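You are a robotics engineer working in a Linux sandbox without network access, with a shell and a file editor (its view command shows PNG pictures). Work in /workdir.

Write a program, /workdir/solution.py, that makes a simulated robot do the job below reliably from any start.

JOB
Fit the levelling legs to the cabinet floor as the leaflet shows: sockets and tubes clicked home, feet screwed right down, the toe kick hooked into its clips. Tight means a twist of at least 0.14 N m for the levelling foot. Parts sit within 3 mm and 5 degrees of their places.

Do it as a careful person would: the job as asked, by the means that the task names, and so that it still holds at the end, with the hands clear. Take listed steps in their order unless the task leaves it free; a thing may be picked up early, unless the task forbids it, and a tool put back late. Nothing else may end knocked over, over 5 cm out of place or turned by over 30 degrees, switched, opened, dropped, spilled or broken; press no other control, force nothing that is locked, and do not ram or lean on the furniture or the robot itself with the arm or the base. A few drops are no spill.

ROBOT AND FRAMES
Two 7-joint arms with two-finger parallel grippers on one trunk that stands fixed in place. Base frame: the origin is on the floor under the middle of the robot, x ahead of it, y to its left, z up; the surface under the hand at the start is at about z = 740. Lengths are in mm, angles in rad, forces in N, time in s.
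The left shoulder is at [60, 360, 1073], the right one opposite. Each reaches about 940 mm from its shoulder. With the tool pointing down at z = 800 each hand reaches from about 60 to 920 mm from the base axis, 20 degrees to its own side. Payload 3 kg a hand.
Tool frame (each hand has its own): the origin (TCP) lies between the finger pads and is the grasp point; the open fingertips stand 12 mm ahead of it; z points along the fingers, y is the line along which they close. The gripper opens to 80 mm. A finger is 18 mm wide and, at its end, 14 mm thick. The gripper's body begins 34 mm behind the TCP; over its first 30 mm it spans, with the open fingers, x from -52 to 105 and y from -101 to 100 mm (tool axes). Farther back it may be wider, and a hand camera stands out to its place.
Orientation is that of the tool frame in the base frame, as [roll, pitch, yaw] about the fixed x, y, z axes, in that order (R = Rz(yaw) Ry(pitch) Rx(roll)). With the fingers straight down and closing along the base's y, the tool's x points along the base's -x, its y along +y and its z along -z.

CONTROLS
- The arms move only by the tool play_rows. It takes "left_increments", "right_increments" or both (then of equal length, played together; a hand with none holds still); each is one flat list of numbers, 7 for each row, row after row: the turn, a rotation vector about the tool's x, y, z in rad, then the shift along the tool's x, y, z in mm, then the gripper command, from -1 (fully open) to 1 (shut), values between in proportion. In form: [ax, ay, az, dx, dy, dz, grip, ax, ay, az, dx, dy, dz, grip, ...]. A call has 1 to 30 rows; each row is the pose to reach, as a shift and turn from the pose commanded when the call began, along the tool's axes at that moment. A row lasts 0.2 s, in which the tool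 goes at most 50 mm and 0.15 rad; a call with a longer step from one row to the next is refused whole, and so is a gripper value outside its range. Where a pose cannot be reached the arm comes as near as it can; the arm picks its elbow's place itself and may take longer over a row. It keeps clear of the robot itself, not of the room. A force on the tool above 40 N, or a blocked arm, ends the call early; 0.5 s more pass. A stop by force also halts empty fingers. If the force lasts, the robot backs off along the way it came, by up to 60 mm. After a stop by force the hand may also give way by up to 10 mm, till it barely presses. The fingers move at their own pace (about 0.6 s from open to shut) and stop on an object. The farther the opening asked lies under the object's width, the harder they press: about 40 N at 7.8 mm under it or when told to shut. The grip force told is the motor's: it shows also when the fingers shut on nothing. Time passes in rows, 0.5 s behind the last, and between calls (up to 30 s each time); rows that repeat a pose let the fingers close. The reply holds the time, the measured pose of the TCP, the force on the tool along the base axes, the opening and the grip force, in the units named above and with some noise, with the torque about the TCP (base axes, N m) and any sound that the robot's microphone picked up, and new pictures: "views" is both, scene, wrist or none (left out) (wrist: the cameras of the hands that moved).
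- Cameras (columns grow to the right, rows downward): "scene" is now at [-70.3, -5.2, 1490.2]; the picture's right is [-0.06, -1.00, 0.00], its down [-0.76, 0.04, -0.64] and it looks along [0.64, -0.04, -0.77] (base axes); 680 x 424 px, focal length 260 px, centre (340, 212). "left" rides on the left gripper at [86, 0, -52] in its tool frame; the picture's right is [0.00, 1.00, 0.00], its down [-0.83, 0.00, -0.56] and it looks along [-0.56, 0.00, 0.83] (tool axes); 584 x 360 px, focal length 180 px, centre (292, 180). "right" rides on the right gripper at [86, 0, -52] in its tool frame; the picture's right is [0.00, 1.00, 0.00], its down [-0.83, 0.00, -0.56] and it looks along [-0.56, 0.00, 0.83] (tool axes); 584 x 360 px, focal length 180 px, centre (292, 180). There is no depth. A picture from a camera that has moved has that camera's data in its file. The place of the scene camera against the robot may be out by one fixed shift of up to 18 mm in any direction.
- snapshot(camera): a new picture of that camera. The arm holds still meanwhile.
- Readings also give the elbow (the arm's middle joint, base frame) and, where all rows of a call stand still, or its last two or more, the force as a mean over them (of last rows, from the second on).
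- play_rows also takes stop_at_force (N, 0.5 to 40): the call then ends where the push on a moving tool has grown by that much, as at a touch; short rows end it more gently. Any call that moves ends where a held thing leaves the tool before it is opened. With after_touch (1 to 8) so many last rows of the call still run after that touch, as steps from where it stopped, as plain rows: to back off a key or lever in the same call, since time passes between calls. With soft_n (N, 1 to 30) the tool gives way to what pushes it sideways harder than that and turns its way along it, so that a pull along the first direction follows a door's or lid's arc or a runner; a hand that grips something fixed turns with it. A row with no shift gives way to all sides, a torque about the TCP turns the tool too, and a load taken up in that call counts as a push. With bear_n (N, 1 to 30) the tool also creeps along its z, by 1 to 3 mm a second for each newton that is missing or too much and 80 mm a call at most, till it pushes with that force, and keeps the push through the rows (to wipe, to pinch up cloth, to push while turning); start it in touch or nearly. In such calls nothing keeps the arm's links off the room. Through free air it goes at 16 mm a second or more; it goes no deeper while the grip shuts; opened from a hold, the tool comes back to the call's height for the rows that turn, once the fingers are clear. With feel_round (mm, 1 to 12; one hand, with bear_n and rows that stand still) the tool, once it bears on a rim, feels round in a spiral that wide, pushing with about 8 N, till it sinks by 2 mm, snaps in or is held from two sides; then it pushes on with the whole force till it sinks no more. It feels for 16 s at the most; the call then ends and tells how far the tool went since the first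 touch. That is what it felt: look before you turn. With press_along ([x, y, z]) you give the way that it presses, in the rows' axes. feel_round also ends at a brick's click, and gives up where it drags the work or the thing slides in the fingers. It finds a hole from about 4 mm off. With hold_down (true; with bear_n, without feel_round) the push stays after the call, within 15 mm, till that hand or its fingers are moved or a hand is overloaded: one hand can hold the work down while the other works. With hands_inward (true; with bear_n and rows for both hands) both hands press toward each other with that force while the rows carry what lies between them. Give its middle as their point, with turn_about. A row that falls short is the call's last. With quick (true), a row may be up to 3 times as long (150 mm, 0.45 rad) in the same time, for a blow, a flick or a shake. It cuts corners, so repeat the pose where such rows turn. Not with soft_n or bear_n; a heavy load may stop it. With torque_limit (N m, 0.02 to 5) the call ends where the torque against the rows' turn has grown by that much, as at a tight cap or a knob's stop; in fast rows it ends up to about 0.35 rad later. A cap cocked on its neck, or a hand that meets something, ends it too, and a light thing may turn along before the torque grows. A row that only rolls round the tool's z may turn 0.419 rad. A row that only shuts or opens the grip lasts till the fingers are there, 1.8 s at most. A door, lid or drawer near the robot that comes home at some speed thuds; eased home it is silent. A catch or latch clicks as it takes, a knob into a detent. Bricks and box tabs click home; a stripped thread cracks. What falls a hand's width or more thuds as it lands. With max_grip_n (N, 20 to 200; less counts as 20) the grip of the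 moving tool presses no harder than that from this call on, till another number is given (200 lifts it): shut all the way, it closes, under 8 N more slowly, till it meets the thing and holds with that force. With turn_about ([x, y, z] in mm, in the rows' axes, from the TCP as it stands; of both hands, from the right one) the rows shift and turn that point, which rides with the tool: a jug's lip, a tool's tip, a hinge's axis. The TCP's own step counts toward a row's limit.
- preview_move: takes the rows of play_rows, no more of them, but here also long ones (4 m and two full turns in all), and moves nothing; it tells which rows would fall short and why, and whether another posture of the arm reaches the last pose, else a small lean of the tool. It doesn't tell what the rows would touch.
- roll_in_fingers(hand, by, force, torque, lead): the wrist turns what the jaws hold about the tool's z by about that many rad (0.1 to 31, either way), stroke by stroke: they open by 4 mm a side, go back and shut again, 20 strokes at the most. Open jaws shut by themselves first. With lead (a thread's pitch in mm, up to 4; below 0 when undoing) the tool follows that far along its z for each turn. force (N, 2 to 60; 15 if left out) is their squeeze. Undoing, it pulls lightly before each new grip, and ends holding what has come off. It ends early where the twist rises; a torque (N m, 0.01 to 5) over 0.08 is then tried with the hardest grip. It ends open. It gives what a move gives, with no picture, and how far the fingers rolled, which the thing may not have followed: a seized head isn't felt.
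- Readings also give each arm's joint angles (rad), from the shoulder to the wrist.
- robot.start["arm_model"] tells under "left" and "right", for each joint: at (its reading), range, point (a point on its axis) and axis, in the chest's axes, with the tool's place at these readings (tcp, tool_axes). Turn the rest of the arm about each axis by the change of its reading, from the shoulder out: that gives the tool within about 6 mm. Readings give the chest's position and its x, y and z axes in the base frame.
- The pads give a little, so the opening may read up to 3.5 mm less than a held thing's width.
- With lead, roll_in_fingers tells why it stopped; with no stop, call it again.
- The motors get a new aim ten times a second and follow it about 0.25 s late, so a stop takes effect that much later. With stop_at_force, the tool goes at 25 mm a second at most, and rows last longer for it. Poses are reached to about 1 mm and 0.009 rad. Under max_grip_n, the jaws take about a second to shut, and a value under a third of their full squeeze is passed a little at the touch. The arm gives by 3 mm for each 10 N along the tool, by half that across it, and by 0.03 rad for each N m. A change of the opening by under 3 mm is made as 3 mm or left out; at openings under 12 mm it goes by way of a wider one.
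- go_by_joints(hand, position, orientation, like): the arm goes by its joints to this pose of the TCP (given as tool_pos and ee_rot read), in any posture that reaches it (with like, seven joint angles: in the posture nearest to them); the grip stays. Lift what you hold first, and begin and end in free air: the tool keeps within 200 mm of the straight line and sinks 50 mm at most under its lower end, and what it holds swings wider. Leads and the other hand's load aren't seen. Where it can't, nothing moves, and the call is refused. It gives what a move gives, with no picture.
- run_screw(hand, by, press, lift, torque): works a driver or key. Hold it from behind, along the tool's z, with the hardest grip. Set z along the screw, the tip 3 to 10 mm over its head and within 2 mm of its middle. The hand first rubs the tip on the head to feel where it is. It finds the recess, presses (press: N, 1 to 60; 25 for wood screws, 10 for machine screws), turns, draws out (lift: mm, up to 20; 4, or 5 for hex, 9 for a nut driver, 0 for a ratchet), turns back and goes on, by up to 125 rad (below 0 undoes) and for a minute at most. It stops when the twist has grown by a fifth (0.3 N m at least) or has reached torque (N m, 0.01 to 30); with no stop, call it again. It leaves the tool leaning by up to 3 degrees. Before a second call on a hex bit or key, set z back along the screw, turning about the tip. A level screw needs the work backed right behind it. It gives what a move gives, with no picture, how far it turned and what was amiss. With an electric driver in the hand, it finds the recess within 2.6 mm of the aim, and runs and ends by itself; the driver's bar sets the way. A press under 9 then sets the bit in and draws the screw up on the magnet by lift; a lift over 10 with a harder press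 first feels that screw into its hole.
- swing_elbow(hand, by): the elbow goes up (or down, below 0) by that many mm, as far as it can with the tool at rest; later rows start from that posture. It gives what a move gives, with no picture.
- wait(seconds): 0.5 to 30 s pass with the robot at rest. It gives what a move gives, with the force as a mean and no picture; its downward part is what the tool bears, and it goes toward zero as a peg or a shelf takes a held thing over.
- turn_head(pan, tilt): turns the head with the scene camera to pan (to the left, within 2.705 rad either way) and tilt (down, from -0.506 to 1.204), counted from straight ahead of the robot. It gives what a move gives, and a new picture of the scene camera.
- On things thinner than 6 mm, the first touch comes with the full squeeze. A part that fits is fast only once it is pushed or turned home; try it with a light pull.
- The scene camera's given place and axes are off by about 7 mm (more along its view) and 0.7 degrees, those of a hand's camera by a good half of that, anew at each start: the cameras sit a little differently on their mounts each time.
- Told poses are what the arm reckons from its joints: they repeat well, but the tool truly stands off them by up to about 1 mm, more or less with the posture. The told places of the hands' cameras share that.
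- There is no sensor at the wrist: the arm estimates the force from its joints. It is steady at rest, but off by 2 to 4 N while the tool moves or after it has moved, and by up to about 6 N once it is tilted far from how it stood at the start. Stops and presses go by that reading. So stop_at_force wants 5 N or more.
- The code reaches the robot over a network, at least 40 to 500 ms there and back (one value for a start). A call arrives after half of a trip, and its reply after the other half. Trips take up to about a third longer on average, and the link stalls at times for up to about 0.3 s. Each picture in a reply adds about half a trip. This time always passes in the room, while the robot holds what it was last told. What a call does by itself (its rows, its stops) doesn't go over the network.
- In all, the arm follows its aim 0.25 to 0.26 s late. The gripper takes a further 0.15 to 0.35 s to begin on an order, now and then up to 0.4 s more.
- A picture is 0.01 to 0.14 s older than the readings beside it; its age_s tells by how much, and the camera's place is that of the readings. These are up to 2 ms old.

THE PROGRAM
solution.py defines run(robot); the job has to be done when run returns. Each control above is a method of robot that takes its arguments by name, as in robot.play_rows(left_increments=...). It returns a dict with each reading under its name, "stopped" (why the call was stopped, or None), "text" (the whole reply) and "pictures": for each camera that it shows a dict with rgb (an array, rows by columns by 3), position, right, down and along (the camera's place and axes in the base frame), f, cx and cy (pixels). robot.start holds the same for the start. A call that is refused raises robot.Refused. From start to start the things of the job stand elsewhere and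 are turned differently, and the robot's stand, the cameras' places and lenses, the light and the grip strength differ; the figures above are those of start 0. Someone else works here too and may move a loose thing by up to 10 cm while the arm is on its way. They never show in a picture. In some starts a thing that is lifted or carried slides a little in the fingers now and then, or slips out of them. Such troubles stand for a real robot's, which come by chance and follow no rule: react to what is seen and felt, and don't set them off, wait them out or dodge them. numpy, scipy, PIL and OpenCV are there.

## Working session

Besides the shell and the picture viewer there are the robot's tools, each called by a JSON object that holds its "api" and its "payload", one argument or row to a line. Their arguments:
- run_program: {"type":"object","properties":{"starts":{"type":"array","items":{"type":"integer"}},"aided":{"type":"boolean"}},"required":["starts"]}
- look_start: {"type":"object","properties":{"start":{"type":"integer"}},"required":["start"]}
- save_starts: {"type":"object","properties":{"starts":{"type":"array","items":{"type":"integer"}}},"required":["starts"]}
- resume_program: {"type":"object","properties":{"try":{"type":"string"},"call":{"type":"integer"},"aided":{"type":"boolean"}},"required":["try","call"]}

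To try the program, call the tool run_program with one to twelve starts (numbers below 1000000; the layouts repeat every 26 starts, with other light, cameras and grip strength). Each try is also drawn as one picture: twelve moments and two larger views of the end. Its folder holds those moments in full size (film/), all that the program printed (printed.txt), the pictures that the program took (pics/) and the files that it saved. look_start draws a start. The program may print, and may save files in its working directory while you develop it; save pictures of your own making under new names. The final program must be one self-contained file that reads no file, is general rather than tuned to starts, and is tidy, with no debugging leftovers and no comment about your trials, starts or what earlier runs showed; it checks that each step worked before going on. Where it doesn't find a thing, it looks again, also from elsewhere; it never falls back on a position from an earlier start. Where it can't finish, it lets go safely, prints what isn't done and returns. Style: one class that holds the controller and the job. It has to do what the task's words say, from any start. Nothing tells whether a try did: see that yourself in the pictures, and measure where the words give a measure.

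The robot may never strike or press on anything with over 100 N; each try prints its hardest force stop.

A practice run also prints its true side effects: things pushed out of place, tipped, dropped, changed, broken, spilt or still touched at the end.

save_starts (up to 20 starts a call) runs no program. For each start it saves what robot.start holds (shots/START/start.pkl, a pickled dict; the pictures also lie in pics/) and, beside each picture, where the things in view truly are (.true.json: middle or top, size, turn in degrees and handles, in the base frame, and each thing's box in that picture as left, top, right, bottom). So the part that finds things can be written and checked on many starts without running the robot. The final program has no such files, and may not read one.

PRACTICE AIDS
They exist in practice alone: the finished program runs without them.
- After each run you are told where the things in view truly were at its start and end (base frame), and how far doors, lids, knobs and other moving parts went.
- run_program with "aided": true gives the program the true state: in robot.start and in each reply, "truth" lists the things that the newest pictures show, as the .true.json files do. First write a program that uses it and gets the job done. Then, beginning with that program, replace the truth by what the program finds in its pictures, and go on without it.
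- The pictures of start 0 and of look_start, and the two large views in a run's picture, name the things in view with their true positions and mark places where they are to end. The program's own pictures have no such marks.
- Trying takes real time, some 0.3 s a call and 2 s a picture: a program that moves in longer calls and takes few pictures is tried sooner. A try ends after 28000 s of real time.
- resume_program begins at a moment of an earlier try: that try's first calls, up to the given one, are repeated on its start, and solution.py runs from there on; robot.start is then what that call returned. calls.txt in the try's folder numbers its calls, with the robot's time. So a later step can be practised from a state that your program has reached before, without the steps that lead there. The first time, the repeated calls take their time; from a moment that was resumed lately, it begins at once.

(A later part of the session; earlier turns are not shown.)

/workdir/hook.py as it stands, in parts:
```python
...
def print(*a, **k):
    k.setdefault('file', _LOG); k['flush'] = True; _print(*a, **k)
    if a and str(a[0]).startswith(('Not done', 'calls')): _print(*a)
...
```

{"api": "run_program", "payload": {
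  "starts": [235,236,237,238,239,240,241,242,243,244,245,246],
  "aided": false
}}

```text
start 235: the program ran to its end; ended at 1753 s after 824 calls; force stops 0; side effects: none; picture: runs/036_start235/film.png
truly, at the start (base frame, mm): toe kick clip middle [555.0, -274.0, 749.0], turned -5.0 degrees; toe kick clip middle [544.0, -363.0, 749.0], turned -73.0 degrees; toe kick board middle [665.0, -430.0, 791.0], turned 0.0 degrees; leg socket middle [691.0, 334.0, 766.0], turned -90.0 degrees; leg tube middle [534.0, 226.0, 755.0], turned 145.0 degrees; levelling foot middle [849.0, -141.0, 760.0], turned 89.0 degrees; leg socket middle [710.0, 186.0, 761.0], turned -73.0 degrees; leg tube middle [602.0, 458.0, 755.0], turned 115.0 degrees; levelling foot middle [776.0, -502.0, 760.0], turned -127.0 degrees; leg socket middle [809.0, 444.0, 760.0], turned -98.0 degrees; leg tube middle [630.0, 199.0, 755.0], turned 102.0 degrees; levelling foot middle [832.0, -229.0, 760.0], turned 162.0 degrees; leg socket middle [936.0, 207.0, 760.0], turned 65.0 degrees; leg tube middle [577.0, 318.0, 755.0], turned -138.0 degrees; levelling foot middle [849.0, -317.0, 760.0], turned 121.0 degrees; cabinet floor panel middle [660.0, -10.0, 749.0], turned -90.0 degrees
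truly, at the end (base frame, mm): toe kick clip middle [611.0, 91.0, 795.0], turned -91.0 degrees; toe kick clip middle [609.0, -110.0, 795.0], turned -91.0 degrees; toe kick board middle [577.0, -10.0, 804.0], turned -91.0 degrees; leg socket middle [750.0, 89.0, 766.0], turned -1.0 degrees; leg tube middle [619.0, -110.0, 800.0], turned -97.0 degrees; levelling foot middle [750.0, 89.0, 834.0], turned -105.0 degrees; leg socket middle [620.0, 90.0, 766.0], turned 13.0 degrees; leg tube middle [750.0, 89.0, 800.0], turned 90.0 degrees; levelling foot middle [619.0, -110.0, 834.0], turned -55.0 degrees; leg socket middle [619.0, -110.0, 766.0], turned 171.0 degrees; leg tube middle [749.0, -111.0, 800.0], turned -79.0 degrees; levelling foot middle [749.0, -111.0, 834.0], turned -17.0 degrees; leg socket middle [749.0, -111.0, 766.0], turned 15.0 degrees; leg tube middle [620.0, 90.0, 800.0], turned 45.0 degrees; levelling foot middle [620.0, 90.0, 834.0], turned -58.0 degrees

start 236: the program ran to its end; ended at 1543 s after 616 calls; force stops 0; side effects: none; picture: runs/036_start236/film.png
truly, at the start (base frame, mm): toe kick clip middle [589.0, -267.0, 749.0], turned -73.0 degrees; toe kick clip middle [608.0, -404.0, 749.0], turned -31.0 degrees; toe kick board middle [665.0, -480.0, 791.0], turned 0.0 degrees; leg socket middle [691.0, 284.0, 766.0], turned -90.0 degrees; leg tube middle [504.0, 228.0, 755.0], turned 64.0 degrees; levelling foot middle [668.0, -564.0, 760.0], turned 73.0 degrees; leg socket middle [691.0, 196.0, 766.0], turned -90.0 degrees; leg tube middle [548.0, 309.0, 755.0], turned -5.0 degrees; levelling foot middle [772.0, -425.0, 762.0], turned 161.0 degrees; leg socket middle [884.0, 340.0, 760.0], turned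 147.0 degrees; leg tube middle [595.0, 229.0, 755.0], turned -99.0 degrees; levelling foot middle [850.0, -232.0, 760.0], turned -161.0 degrees; leg socket middle [844.0, 180.0, 761.0], turned -129.0 degrees; leg tube middle [575.0, 390.0, 755.0], turned 176.0 degrees; levelling foot middle [854.0, -359.0, 760.0], turned -93.0 degrees; cabinet floor panel middle [660.0, -60.0, 749.0], turned -90.0 degrees
truly, at the end (base frame, mm): toe kick clip middle [611.0, 40.0, 795.0], turned -90.0 degrees; toe kick clip middle [610.0, -159.0, 795.0], turned -91.0 degrees; toe kick board middle [577.0, -58.0, 804.0], turned -90.0 degrees; leg socket middle [619.0, -160.0, 766.0], turned -91.0 degrees; leg tube middle [749.0, -161.0, 800.0], turned -89.0 degrees; levelling foot middle [619.0, -160.0, 834.0], turned -32.0 degrees; leg socket middle [751.0, 39.0, 766.0], turned -1.0 degrees; leg tube middle [751.0, 39.0, 800.0], turned -90.0 degrees; levelling foot middle [751.0, 39.0, 834.0], turned -108.0 degrees; leg socket middle [749.0, -161.0, 766.0], turned 26.0 degrees; leg tube middle [619.0, -160.0, 800.0], turned 66.0 degrees; levelling foot middle [749.0, -161.0, 834.0], turned -176.0 degrees; leg socket middle [621.0, 40.0, 766.0], turned -34.0 degrees; leg tube middle [621.0, 40.0, 800.0], turned 44.0 degrees; levelling foot middle [621.0, 40.0, 834.0], turned 88.0 degrees

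start 237: the program ran to its end; ended at 1595 s after 736 calls; force stops 0; side effects: none; picture: runs/036_start237/film.png
truly, at the start (base frame, mm): toe kick clip middle [470.0, -182.0, 749.0], turned 180.0 degrees; toe kick clip middle [582.0, -295.0, 749.0], turned 173.0 degrees; toe kick board middle [615.0, -380.0, 791.0], turned 0.0 degrees; leg socket middle [641.0, 384.0, 766.0], turned -90.0 degrees; leg tube middle [482.0, 273.0, 755.0], turned 49.0 degrees; levelling foot middle [463.0, -289.0, 760.0], turned -37.0 degrees; leg socket middle [679.0, 230.0, 761.0], turned 8.0 degrees; leg tube middle [477.0, 408.0, 755.0], turned 146.0 degrees; levelling foot middle [600.0, -484.0, 760.0], turned 86.0 degrees; leg socket middle [885.0, 360.0, 760.0], turned -79.0 degrees; leg tube middle [577.0, 300.0, 755.0], turned 65.0 degrees; levelling foot middle [587.0, -184.0, 760.0], turned 21.0 degrees; leg socket middle [788.0, 247.0, 761.0], turned -145.0 degrees; leg tube middle [623.0, 473.0, 755.0], turned 150.0 degrees; levelling foot middle [801.0, -305.0, 760.0], turned 161.0 degrees; cabinet floor panel middle [610.0, 40.0, 749.0], turned -90.0 degrees
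truly, at the end (base frame, mm): toe kick clip middle [558.0, -60.0, 795.0], turned -90.0 degrees; toe kick clip middle [559.0, 139.0, 795.0], turned -90.0 degrees; toe kick board middle [527.0, 40.0, 804.0], turned -90.0 degrees; leg socket middle [699.0, -60.0, 766.0], turned -10.0 degrees; leg tube middle [569.0, -60.0, 800.0], turned -27.0 degrees; levelling foot middle [700.0, 140.0, 834.0], turned -7.0 degrees; leg socket middle [700.0, 140.0, 766.0], turned 102.0 degrees; leg tube middle [570.0, 140.0, 800.0], turned -59.0 degrees; levelling foot middle [569.0, -60.0, 834.0], turned -34.0 degrees; leg socket middle [569.0, -60.0, 766.0], turned -168.0 degrees; leg tube middle [699.0, -60.0, 800.0], turned 89.0 degrees; levelling foot middle [570.0, 140.0, 834.0], turned 36.0 degrees; leg socket middle [570.0, 140.0, 766.0], turned 145.0 degrees; leg tube middle [700.0, 140.0, 800.0], turned 89.0 degrees; levelling foot middle [699.0, -60.0, 834.0], turned 148.0 degrees

start 238: the program ran to its end; ended at 1366 s after 548 calls; force stops 0; side effects: none; picture: runs/036_start238/film.png
truly, at the start (base frame, mm): toe kick clip middle [524.0, -121.0, 749.0], turned -43.0 degrees; toe kick clip middle [446.0, -194.0, 749.0], turned -173.0 degrees; toe kick board middle [615.0, -330.0, 791.0], turned 0.0 degrees; leg socket middle [641.0, 434.0, 766.0], turned -90.0 degrees; leg tube middle [471.0, 360.0, 755.0], turned 72.0 degrees; levelling foot middle [569.0, -232.0, 760.0], turned 134.0 degrees; leg socket middle [588.0, 299.0, 761.0], turned 97.0 degrees; leg tube middle [489.0, 503.0, 755.0], turned 168.0 degrees; levelling foot middle [544.0, -420.0, 760.0], turned -170.0 degrees; leg socket middle [729.0, 434.0, 766.0],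 turned -90.0 degrees; leg tube middle [506.0, 280.0, 755.0], turned -17.0 degrees; levelling foot middle [788.0, -140.0, 760.0], turned -59.0 degrees; leg socket middle [734.0, 292.0, 761.0], turned 173.0 degrees; leg tube middle [556.0, 407.0, 755.0], turned -102.0 degrees; levelling foot middle [907.0, -129.0, 760.0], turned -134.0 degrees; cabinet floor panel middle [610.0, 90.0, 749.0], turned -90.0 degrees
truly, at the end (base frame, mm): toe kick clip middle [561.0, 190.0, 795.0], turned -92.0 degrees; toe kick clip middle [560.0, -10.0, 795.0], turned -90.0 degrees; toe kick board middle [528.0, 90.0, 804.0], turned -90.0 degrees; leg socket middle [699.0, -11.0, 766.0], turned -1.0 degrees; leg tube middle [701.0, 189.0, 800.0], turned 91.0 degrees; levelling foot middle [569.0, -10.0, 834.0], turned 91.0 degrees; leg socket middle [571.0, 190.0, 766.0], turned -70.0 degrees; leg tube middle [571.0, 190.0, 800.0], turned 67.0 degrees; levelling foot middle [699.0, -11.0, 834.0], turned 115.0 degrees; leg socket middle [569.0, -10.0, 766.0], turned -105.0 degrees; leg tube middle [699.0, -11.0, 800.0], turned 58.0 degrees; levelling foot middle [571.0, 190.0, 834.0], turned -58.0 degrees; leg socket middle [701.0, 189.0, 766.0], turned -102.0 degrees; leg tube middle [569.0, -10.0, 800.0], turned 44.0 degrees; levelling foot middle [701.0, 189.0, 834.0], turned -74.0 degrees

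start 239: the program ran to its end; ended at 1716 s after 685 calls; force stops 0; side effects: none; picture: runs/036_start239/film.png
truly, at the start (base frame, mm): toe kick clip middle [515.0, -319.0, 749.0], turned -125.0 degrees; toe kick clip middle [571.0, -413.0, 749.0], turned 95.0 degrees; toe kick board middle [615.0, -530.0, 791.0], turned 0.0 degrees; leg socket middle [641.0, 234.0, 766.0], turned -90.0 degrees; leg tube middle [509.0, 116.0, 755.0], turned 123.0 degrees; levelling foot middle [720.0, -484.0, 757.0], turned 154.0 degrees; leg socket middle [662.0, 87.0, 761.0], turned 98.0 degrees; leg tube middle [482.0, 233.0, 755.0], turned -151.0 degrees; levelling foot middle [561.0, -584.0, 760.0], turned -84.0 degrees; leg socket middle [864.0, 255.0, 760.0], turned -113.0 degrees; leg tube middle [577.0, 125.0, 755.0], turned -105.0 degrees; levelling foot middle [646.0, -304.0, 762.0], turned -117.0 degrees; leg socket middle [785.0, 149.0, 761.0], turned -46.0 degrees; leg tube middle [514.0, 313.0, 755.0], turned 142.0 degrees; levelling foot middle [777.0, -392.0, 760.0], turned 73.0 degrees; cabinet floor panel middle [610.0, -110.0, 749.0], turned -90.0 degrees
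truly, at the end (base frame, mm): toe kick clip middle [561.0, -10.0, 795.0], turned -89.0 degrees; toe kick clip middle [559.0, -209.0, 795.0], turned -90.0 degrees; toe kick board middle [527.0, -109.0, 804.0], turned -91.0 degrees; leg socket middle [571.0, -10.0, 766.0], turned -1.0 degrees; leg tube middle [569.0, -210.0, 800.0], turned -90.0 degrees; levelling foot middle [569.0, -210.0, 834.0], turned 161.0 degrees; leg socket middle [701.0, -11.0, 766.0], turned -168.0 degrees; leg tube middle [571.0, -10.0, 800.0], turned 44.0 degrees; levelling foot middle [699.0, -211.0, 834.0], turned 170.0 degrees; leg socket middle [699.0, -211.0, 766.0], turned 21.0 degrees; leg tube middle [699.0, -211.0, 800.0], turned 59.0 degrees; levelling foot middle [701.0, -11.0, 834.0], turned 57.0 degrees; leg socket middle [569.0, -210.0, 766.0], turned -162.0 degrees; leg tube middle [701.0, -11.0, 800.0], turned 90.0 degrees; levelling foot middle [571.0, -10.0, 834.0], turned 73.0 degrees

start 240: the program ran to its end; ended at 1882 s after 785 calls; force stops 0; side effects: none; picture: runs/036_start240/film.png
truly, at the start (base frame, mm): toe kick clip middle [565.0, -366.0, 749.0], turned -82.0 degrees; toe kick clip middle [484.0, -433.0, 749.0], turned -104.0 degrees; toe kick board middle [615.0, -530.0, 791.0], turned 0.0 degrees; leg socket middle [705.0, 289.0, 761.0], turned 8.0 degrees; leg tube middle [456.0, 126.0, 755.0], turned -71.0 degrees; levelling foot middle [802.0, -161.0, 760.0], turned -122.0 degrees; leg socket middle [641.0, 146.0, 766.0], turned -90.0 degrees; leg tube middle [556.0, 235.0, 755.0], turned 122.0 degrees; levelling foot middle [427.0, -348.0, 760.0], turned -56.0 degrees; leg socket middle [802.0, 255.0, 760.0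], turned 38.0 degrees; leg tube middle [571.0, 140.0, 776.0], turned -76.0 degrees; levelling foot middle [860.0, -446.0, 760.0], turned -144.0 degrees; leg socket middle [792.0, 152.0, 760.0], turned 32.0 degrees; leg tube middle [614.0, 347.0, 755.0], turned 9.0 degrees; levelling foot middle [644.0, -632.0, 760.0], turned -40.0 degrees; cabinet floor panel middle [610.0, -110.0, 749.0], turned -90.0 degrees
truly, at the end (base frame, mm): toe kick clip middle [560.0, -11.0, 795.0], turned -90.0 degrees; toe kick clip middle [559.0, -211.0, 795.0], turned -90.0 degrees; toe kick board middle [527.0, -111.0, 804.0], turned -90.0 degrees; leg socket middle [570.0, -11.0, 766.0], turned 101.0 degrees; leg tube middle [569.0, -211.0, 800.0], turned -117.0 degrees; levelling foot middle [700.0, -11.0, 834.0], turned -123.0 degrees; leg socket middle [700.0, -11.0, 766.0], turned -136.0 degrees; leg tube middle [699.0, -211.0, 800.0], turned 70.0 degrees; levelling foot middle [570.0, -11.0, 834.0], turned -10.0 degrees; leg socket middle [569.0, -211.0, 766.0], turned 53.0 degrees; leg tube middle [700.0, -11.0, 800.0], turned -46.0 degrees; levelling foot middle [569.0, -211.0, 834.0], turned 125.0 degrees; leg socket middle [699.0, -211.0, 766.0], turned 21.0 degrees; leg tube middle [570.0, -11.0, 800.0], turned -112.0 degrees; levelling foot middle [699.0, -211.0, 834.0], turned -161.0 degrees

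start 241: the program ran to its end; ended at 1393 s after 603 calls; force stops 0; side effects: none; picture: runs/036_start241/film.png
truly, at the start (base frame, mm): toe kick clip middle [471.0, -228.0, 749.0], turned -66.0 degrees; toe kick clip middle [491.0, -338.0, 749.0], turned 9.0 degrees; toe kick board middle [615.0, -430.0, 791.0], turned 0.0 degrees; leg socket middle [641.0, 334.0, 766.0], turned -90.0 degrees; leg tube middle [467.0, 217.0, 755.0], turned 19.0 degrees; levelling foot middle [491.0, -525.0, 760.0], turned 174.0 degrees; leg socket middle [683.0, 184.0, 761.0], turned 29.0 degrees; leg tube middle [480.0, 398.0, 755.0], turned -170.0 degrees; levelling foot middle [828.0, -332.0, 760.0], turned -126.0 degrees; leg socket middle [788.0, 331.0, 761.0], turned -168.0 degrees; leg tube middle [561.0, 242.0, 755.0], turned 102.0 degrees; levelling foot middle [786.0, -233.0, 760.0], turned 123.0 degrees; leg socket middle [795.0, 227.0, 761.0], turned -83.0 degrees; leg tube middle [588.0, 417.0, 755.0], turned 109.0 degrees; levelling foot middle [594.0, -328.0, 760.0], turned 154.0 degrees; cabinet floor panel middle [610.0, -10.0, 749.0], turned -90.0 degrees
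truly, at the end (base frame, mm): toe kick clip middle [560.0, -109.0, 795.0], turned -91.0 degrees; toe kick clip middle [562.0, 91.0, 795.0], turned -91.0 degrees; toe kick board middle [528.0, -9.0, 804.0], turned -90.0 degrees; leg socket middle [570.0, -109.0, 766.0], turned -45.0 degrees; leg tube middle [570.0, -109.0, 800.0], turned -23.0 degrees; levelling foot middle [570.0, -109.0, 834.0], turned 78.0 degrees; leg socket middle [701.0, 90.0, 766.0], turned 126.0 degrees; leg tube middle [701.0, 90.0, 800.0], turned 68.0 degrees; levelling foot middle [571.0, 91.0, 834.0], turned -151.0 degrees; leg socket middle [700.0, -110.0, 766.0], turned 87.0 degrees; leg tube middle [700.0, -110.0, 800.0], turned 89.0 degrees; levelling foot middle [700.0, -110.0, 834.0], turned 110.0 degrees; leg socket middle [571.0, 91.0, 766.0], turned 169.0 degrees; leg tube middle [571.0, 91.0, 800.0], turned 113.0 degrees; levelling foot middle [701.0, 90.0, 834.0], turned 78.0 degrees

start 242: the program ran to its end; ended at 1426 s after 579 calls; force stops 0; side effects: none; picture: runs/036_start242/film.png
truly, at the start (base frame, mm): toe kick clip middle [519.0, -299.0, 749.0], turned -177.0 degrees; toe kick clip middle [524.0, -381.0, 749.0], turned -101.0 degrees; toe kick board middle [615.0, -480.0, 791.0], turned 0.0 degrees; leg socket middle [590.0, 378.0, 760.0], turned -8.0 degrees; leg tube middle [485.0, 173.0, 755.0], turned 18.0 degrees; levelling foot middle [705.0, -239.0, 760.0], turned 171.0 degrees; leg socket middle [632.0, 138.0, 761.0], turned -156.0 degrees; leg tube middle [433.0, 289.0, 755.0], turned -24.0 degrees; levelling foot middle [641.0, -384.0, 763.0], turned -90.0 degrees; leg socket middle [793.0, 300.0, 761.0],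 turned -69.0 degrees; leg tube middle [559.0, 166.0, 755.0], turned -98.0 degrees; levelling foot middle [812.0, -323.0, 760.0], turned 176.0 degrees; leg socket middle [729.0, 196.0, 766.0], turned -90.0 degrees; leg tube middle [536.0, 244.0, 755.0], turned -164.0 degrees; levelling foot middle [625.0, -573.0, 760.0], turned -26.0 degrees; cabinet floor panel middle [610.0, -60.0, 749.0], turned -90.0 degrees
truly, at the end (base frame, mm): toe kick clip middle [560.0, 40.0, 795.0], turned -89.0 degrees; toe kick clip middle [558.0, -159.0, 795.0], turned -91.0 degrees; toe kick board middle [527.0, -59.0, 804.0], turned -90.0 degrees; leg socket middle [701.0, 39.0, 766.0], turned 112.0 degrees; leg tube middle [569.0, -160.0, 800.0], turned -23.0 degrees; levelling foot middle [571.0, 40.0, 834.0], turned 126.0 degrees; leg socket middle [571.0, 40.0, 766.0], turned -57.0 degrees; leg tube middle [699.0, -161.0, 800.0], turned 102.0 degrees; levelling foot middle [569.0, -160.0, 834.0], turned 0.0 degrees; leg socket middle [699.0, -161.0, 766.0], turned -88.0 degrees; leg tube middle [571.0, 40.0, 800.0], turned 23.0 degrees; levelling foot middle [701.0, 39.0, 834.0], turned -153.0 degrees; leg socket middle [569.0, -160.0, 766.0], turned 0.0 degrees; leg tube middle [701.0, 39.0, 800.0], turned 90.0 degrees; levelling foot middle [699.0, -161.0, 834.0], turned -101.0 degrees

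start 243: the program ran to its end; ended at 1546 s after 715 calls; force stops 0; side effects: none; picture: runs/036_start243/film.png
truly, at the start (base frame, mm): toe kick clip middle [468.0, -228.0, 749.0], turned -173.0 degrees; toe kick clip middle [561.0, -258.0, 749.0], turned -27.0 degrees; toe kick board middle [615.0, -380.0, 791.0], turned 0.0 degrees; leg socket middle [621.0, 451.0, 761.0], turned -148.0 degrees; leg tube middle [437.0, 255.0, 755.0], turned -172.0 degrees; levelling foot middle [590.0, -162.0, 760.0], turned -173.0 degrees; leg socket middle [641.0, 296.0, 766.0], turned -90.0 degrees; leg tube middle [497.0, 494.0, 755.0], turned -131.0 degrees; levelling foot middle [641.0, -284.0, 763.0], turned -90.0 degrees; leg socket middle [749.0, 444.0, 761.0], turned 151.0 degrees; leg tube middle [563.0, 281.0, 755.0], turned 15.0 degrees; levelling foot middle [841.0, -118.0, 760.0], turned 56.0 degrees; leg socket middle [787.0, 289.0, 761.0], turned 73.0 degrees; leg tube middle [552.0, 350.0, 755.0], turned -21.0 degrees; levelling foot middle [784.0, -314.0, 760.0], turned -128.0 degrees; cabinet floor panel middle [610.0, 40.0, 749.0], turned -90.0 degrees
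truly, at the end (base frame, mm): toe kick clip middle [560.0, -60.0, 795.0], turned -91.0 degrees; toe kick clip middle [562.0, 140.0, 795.0], turned -90.0 degrees; toe kick board middle [528.0, 41.0, 804.0], turned -91.0 degrees; leg socket middle [701.0, 139.0, 766.0], turned -137.0 degrees; leg tube middle [701.0, 139.0, 800.0], turned 66.0 degrees; levelling foot middle [699.0, -61.0, 834.0], turned -128.0 degrees; leg socket middle [569.0, -60.0, 766.0], turned 89.0 degrees; leg tube middle [571.0, 140.0, 800.0], turned 22.0 degrees; levelling foot middle [569.0, -60.0, 834.0], turned -8.0 degrees; leg socket middle [699.0, -61.0, 766.0], turned 59.0 degrees; leg tube middle [699.0, -61.0, 800.0], turned 77.0 degrees; levelling foot middle [571.0, 140.0, 834.0], turned 41.0 degrees; leg socket middle [571.0, 140.0, 766.0], turned 19.0 degrees; leg tube middle [569.0, -60.0, 800.0], turned 44.0 degrees; levelling foot middle [701.0, 139.0, 834.0], turned 113.0 degrees

start 244: the program ran to its end; ended at 1433 s after 608 calls; force stops 0; side effects: none; picture: runs/036_start244/film.png
truly, at the start (base frame, mm): toe kick clip middle [534.0, -285.0, 749.0], turned -123.0 degrees; toe kick clip middle [600.0, -373.0, 749.0], turned 72.0 degrees; toe kick board middle [665.0, -430.0, 791.0], turned 0.0 degrees; leg socket middle [672.0, 391.0, 761.0], turned -74.0 degrees; leg tube middle [534.0, 197.0, 755.0], turned -126.0 degrees; levelling foot middle [643.0, -286.0, 760.0], turned -109.0 degrees; leg socket middle [702.0, 186.0, 761.0], turned 15.0 degrees; leg tube middle [600.0, 460.0, 755.0], turned 40.0 degrees; levelling foot middle [656.0, -527.0, 760.0], turned 38.0 degrees; leg socket middle [836.0, 334.0, 761.0], turned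 52.0 degrees; leg tube middle [508.0, 294.0, 755.0], turned -68.0 degrees; levelling foot middle [821.0, -301.0, 762.0], turned -117.0 degrees; leg socket middle [779.0, 246.0, 766.0], turned -90.0 degrees; leg tube middle [591.0, 379.0, 755.0], turned 119.0 degrees; levelling foot middle [843.0, -209.0, 760.0], turned 73.0 degrees; cabinet floor panel middle [660.0, -10.0, 749.0], turned -90.0 degrees
truly, at the end (base frame, mm): toe kick clip middle [610.0, -111.0, 795.0], turned -90.0 degrees; toe kick clip middle [611.0, 89.0, 795.0], turned -90.0 degrees; toe kick board middle [576.0, -11.0, 804.0], turned -90.0 degrees; leg socket middle [750.0, 89.0, 766.0], turned 16.0 degrees; leg tube middle [750.0, 89.0, 800.0], turned 89.0 degrees; levelling foot middle [620.0, 89.0, 834.0], turned -108.0 degrees; leg socket middle [749.0, -111.0, 766.0], turned -135.0 degrees; leg tube middle [619.0, -111.0, 800.0], turned 68.0 degrees; levelling foot middle [619.0, -111.0, 834.0], turned -82.0 degrees; leg socket middle [620.0, 89.0, 766.0], turned 72.0 degrees; leg tube middle [620.0, 89.0, 800.0], turned 44.0 degrees; levelling foot middle [750.0, 89.0, 834.0], turned -151.0 degrees; leg socket middle [619.0, -111.0, 766.0], turned -91.0 degrees; leg tube middle [749.0, -111.0, 800.0], turned 90.0 degrees; levelling foot middle [749.0, -111.0, 834.0], turned 60.0 degrees

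start 245: the program ran to its end; ended at 1370 s after 578 calls; force stops 0; side effects: none; picture: runs/036_start245/film.png
truly, at the start (base frame, mm): toe kick clip middle [539.0, -259.0, 749.0], turned 74.0 degrees; toe kick clip middle [514.0, -408.0, 749.0], turned -174.0 degrees; toe kick board middle [615.0, -480.0, 791.0], turned 0.0 degrees; leg socket middle [703.0, 382.0, 760.0], turned 161.0 degrees; leg tube middle [448.0, 196.0, 755.0], turned -111.0 degrees; levelling foot middle [877.0, -240.0, 760.0], turned 57.0 degrees; leg socket middle [641.0, 196.0, 766.0], turned -90.0 degrees; leg tube middle [540.0, 226.0, 755.0], turned 30.0 degrees; levelling foot middle [641.0, -384.0, 763.0], turned -90.0 degrees; leg socket middle [729.0, 284.0, 766.0], turned -90.0 degrees; leg tube middle [548.0, 140.0, 755.0], turned 10.0 degrees; levelling foot middle [847.0, -383.0, 760.0], turned 58.0 degrees; leg socket middle [729.0, 196.0, 766.0], turned -90.0 degrees; leg tube middle [569.0, 298.0, 776.0], turned -86.0 degrees; levelling foot middle [557.0, -572.0, 760.0], turned 163.0 degrees; cabinet floor panel middle [610.0, -60.0, 749.0], turned -90.0 degrees
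truly, at the end (base frame, mm): toe kick clip middle [558.0, -161.0, 795.0], turned -90.0 degrees; toe kick clip middle [558.0, 39.0, 795.0], turned -90.0 degrees; toe kick board middle [526.0, -60.0, 804.0], turned -90.0 degrees; leg socket middle [699.0, 39.0, 766.0], turned 131.0 degrees; leg tube middle [569.0, -161.0, 800.0], turned 45.0 degrees; levelling foot middle [569.0, -161.0, 834.0], turned 11.0 degrees; leg socket middle [699.0, -161.0, 766.0], turned -135.0 degrees; leg tube middle [699.0, -161.0, 800.0], turned -67.0 degrees; levelling foot middle [569.0, 39.0, 834.0], turned 1.0 degrees; leg socket middle [569.0, 39.0, 766.0], turned 60.0 degrees; leg tube middle [569.0, 39.0, 800.0], turned 113.0 degrees; levelling foot middle [699.0, -161.0, 834.0], turned -32.0 degrees; leg socket middle [569.0, -161.0, 766.0], turned 0.0 degrees; leg tube middle [699.0, 39.0, 800.0], turned -162.0 degrees; levelling foot middle [699.0, 39.0, 834.0], turned 88.0 degrees

start 246: the program ran to its end; ended at 1575 s after 670 calls; force stops 0; side effects: none; picture: runs/036_start246/film.png
truly, at the start (base frame, mm): toe kick clip middle [618.0, -379.0, 749.0], turned -80.0 degrees; toe kick clip middle [568.0, -481.0, 749.0], turned 176.0 degrees; toe kick board middle [665.0, -580.0, 791.0], turned 0.0 degrees; leg socket middle [527.0, 260.0, 760.0], turned 110.0 degrees; leg tube middle [601.0, 40.0, 755.0], turned 14.0 degrees; levelling foot middle [475.0, -396.0, 760.0], turned -143.0 degrees; leg socket middle [691.0, 96.0, 766.0], turned -90.0 degrees; leg tube middle [511.0, 92.0, 755.0], turned 94.0 degrees; levelling foot middle [883.0, -509.0, 760.0], turned -97.0 degrees; leg socket middle [783.0, 250.0, 760.0], turned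 -102.0 degrees; leg tube middle [582.0, 101.0, 776.0], turned -107.0 degrees; levelling foot middle [829.0, -409.0, 760.0], turned 169.0 degrees; leg socket middle [779.0, 96.0, 766.0], turned -90.0 degrees; leg tube middle [617.0, 176.0, 755.0], turned -156.0 degrees; levelling foot middle [552.0, -674.0, 760.0], turned -34.0 degrees; cabinet floor panel middle [660.0, -160.0, 749.0], turned -90.0 degrees
truly, at the end (base frame, mm): toe kick clip middle [609.0, -58.0, 795.0], turned -90.0 degrees; toe kick clip middle [609.0, -258.0, 795.0], turned -90.0 degrees; toe kick board middle [575.0, -159.0, 804.0], turned -90.0 degrees; leg socket middle [620.0, -59.0, 766.0], turned 35.0 degrees; leg tube middle [620.0, -59.0, 800.0], turned -46.0 degrees; levelling foot middle [620.0, -59.0, 834.0], turned 53.0 degrees; leg socket middle [619.0, -259.0, 766.0], turned -115.0 degrees; leg tube middle [750.0, -59.0, 800.0], turned 91.0 degrees; levelling foot middle [750.0, -59.0, 834.0], turned 130.0 degrees; leg socket middle [749.0, -259.0, 766.0], turned -115.0 degrees; leg tube middle [619.0, -259.0, 800.0], turned -122.0 degrees; levelling foot middle [749.0, -259.0, 834.0], turned 169.0 degrees; leg socket middle [750.0, -59.0, 766.0], turned -112.0 degrees; leg tube middle [749.0, -259.0, 800.0], turned 101.0 degrees; levelling foot middle [619.0, -259.0, 834.0], turned -121.0 degrees
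```

```bash
cd /workdir; ls runs/036_start246; cat runs/036_start2*/printed.txt | head; sed -n '1,2p;100,101p' runs/036_start246/calls.txt | cut -c1-220; grep -m3 roll_in runs/036_start246/calls.txt | cut -c1-260; for d in runs/036_start*; do echo "$d left-tool $(grep -c 'left the tool' $d/calls.txt) thud $(grep -c thud $d/calls.txt) crack $(grep -c crack $d/calls.txt) snap $(grep -c 'snap\b' $d/calls.txt) rolls $(grep -c roll_in $d/calls.txt) wait1 $(grep -c "seconds.\{1,4\}1\b" $d/calls.txt)"; done
```

```text
calls.txt
film
film.png
pics
printed.txt
solution.py
1 2.0 s go_by_joints
2 4.5 s go_by_joints
100 161.0 s go_by_joints
101 164.3 s go_by_joints
503 1001.3 s roll_in_fingers
504 1025.9 s roll_in_fingers
528 1135.9 s roll_in_fingers
runs/036_start235 left-tool 0 thud 0 crack 0 snap 0 rolls 6 wait1 0
runs/036_start236 left-tool 0 thud 0 crack 0 snap 0 rolls 7 wait1 0
runs/036_start237 left-tool 0 thud 0 crack 0 snap 0 rolls 7 wait1 0
runs/036_start238 left-tool 0 thud 0 crack 0 snap 0 rolls 7 wait1 0
runs/036_start239 left-tool 0 thud 0 crack 0 snap 0 rolls 8 wait1 0
runs/036_start240 left-tool 0 thud 0 crack 0 snap 0 rolls 7 wait1 0
runs/036_start241 left-tool 0 thud 0 crack 0 snap 0 rolls 7 wait1 0
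runs/036_start242 left-tool 0 thud 0 crack 0 snap 0 rolls 7 wait1 0
runs/036_start243 left-tool 0 thud 0 crack 0 snap 0 rolls 6 wait1 0
runs/036_start244 left-tool 0 thud 0 crack 0 snap 0 rolls 7 wait1 0
runs/036_start245 left-tool 0 thud 0 crack 0 snap 0 rolls 7 wait1 0
runs/036_start246 left-tool 0 thud 0 crack 0 snap 0 rolls 8 wait1 0
```

View /workdir/runs/036_start246/film.png

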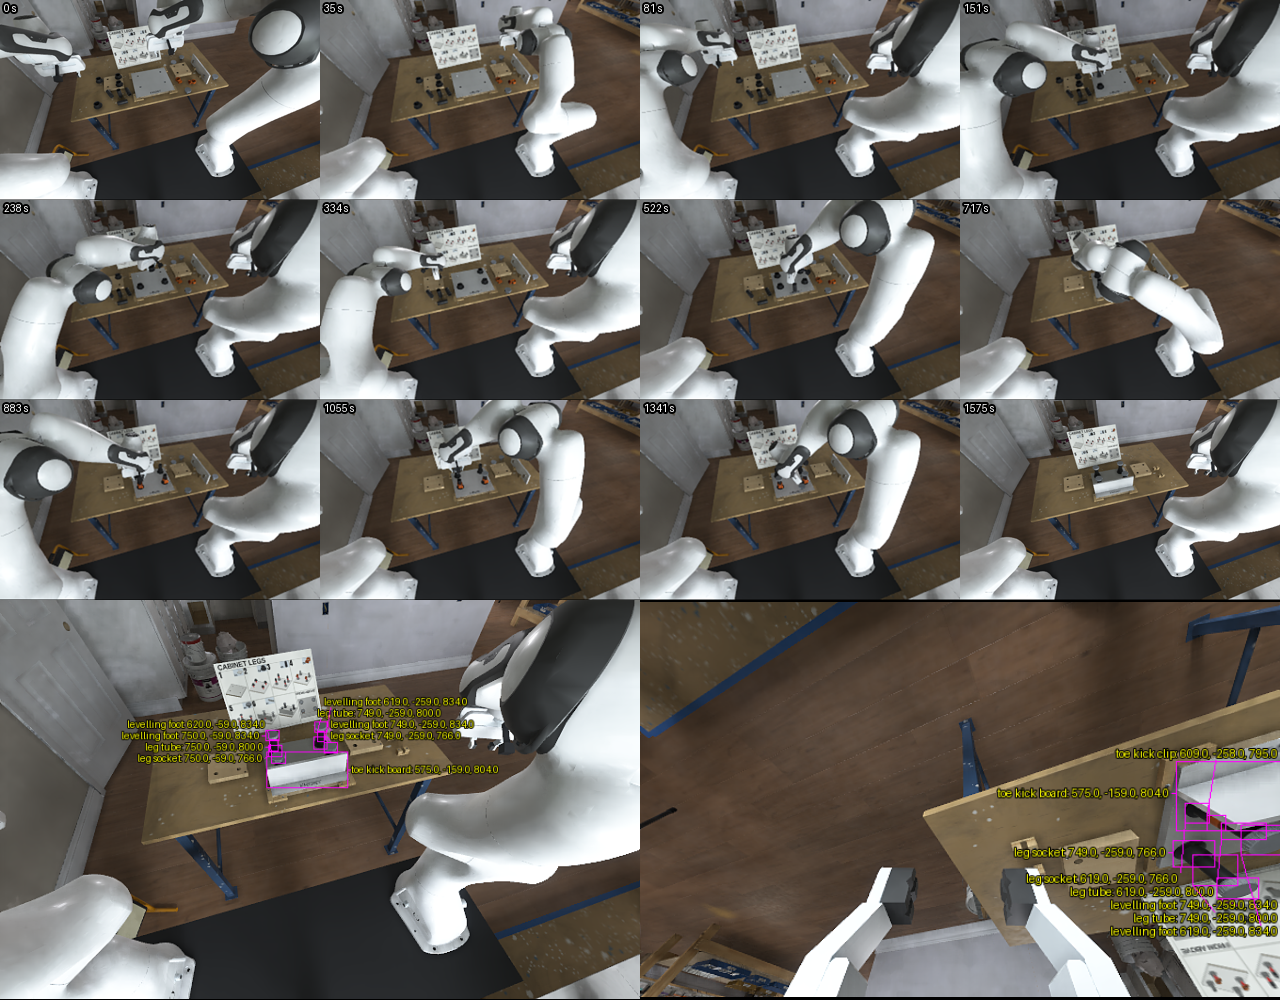

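```bash
cd /workdir && python3 - <<'EOF'
import glob
for d in sorted(glob.glob('runs/036_start*')):
    c=[l.split() for l in open(d+'/calls.txt')]
    print(d[-3:],[x[0] for x,y in zip(c,c[1:]) if x[3]=='wait' and y[3]!='snapshot'])
EOF
cmp solution.py runs/036_start246/solution.py && echo same; grep -c "development hook" solution.py; grep -n "robot.wait" solution.py | cut -c1-150
```

```text
235 ['458']
236 []
237 ['134']
238 []
239 []
240 ['394']
241 []
242 []
243 []
244 []
245 []
246 []
same
0
797:        self.state = self.robot.wait(seconds=1) if 'left the tool' in (reply['stopped'] or '') else reply
888:        self.state = self.robot.wait(seconds=0.5)
```

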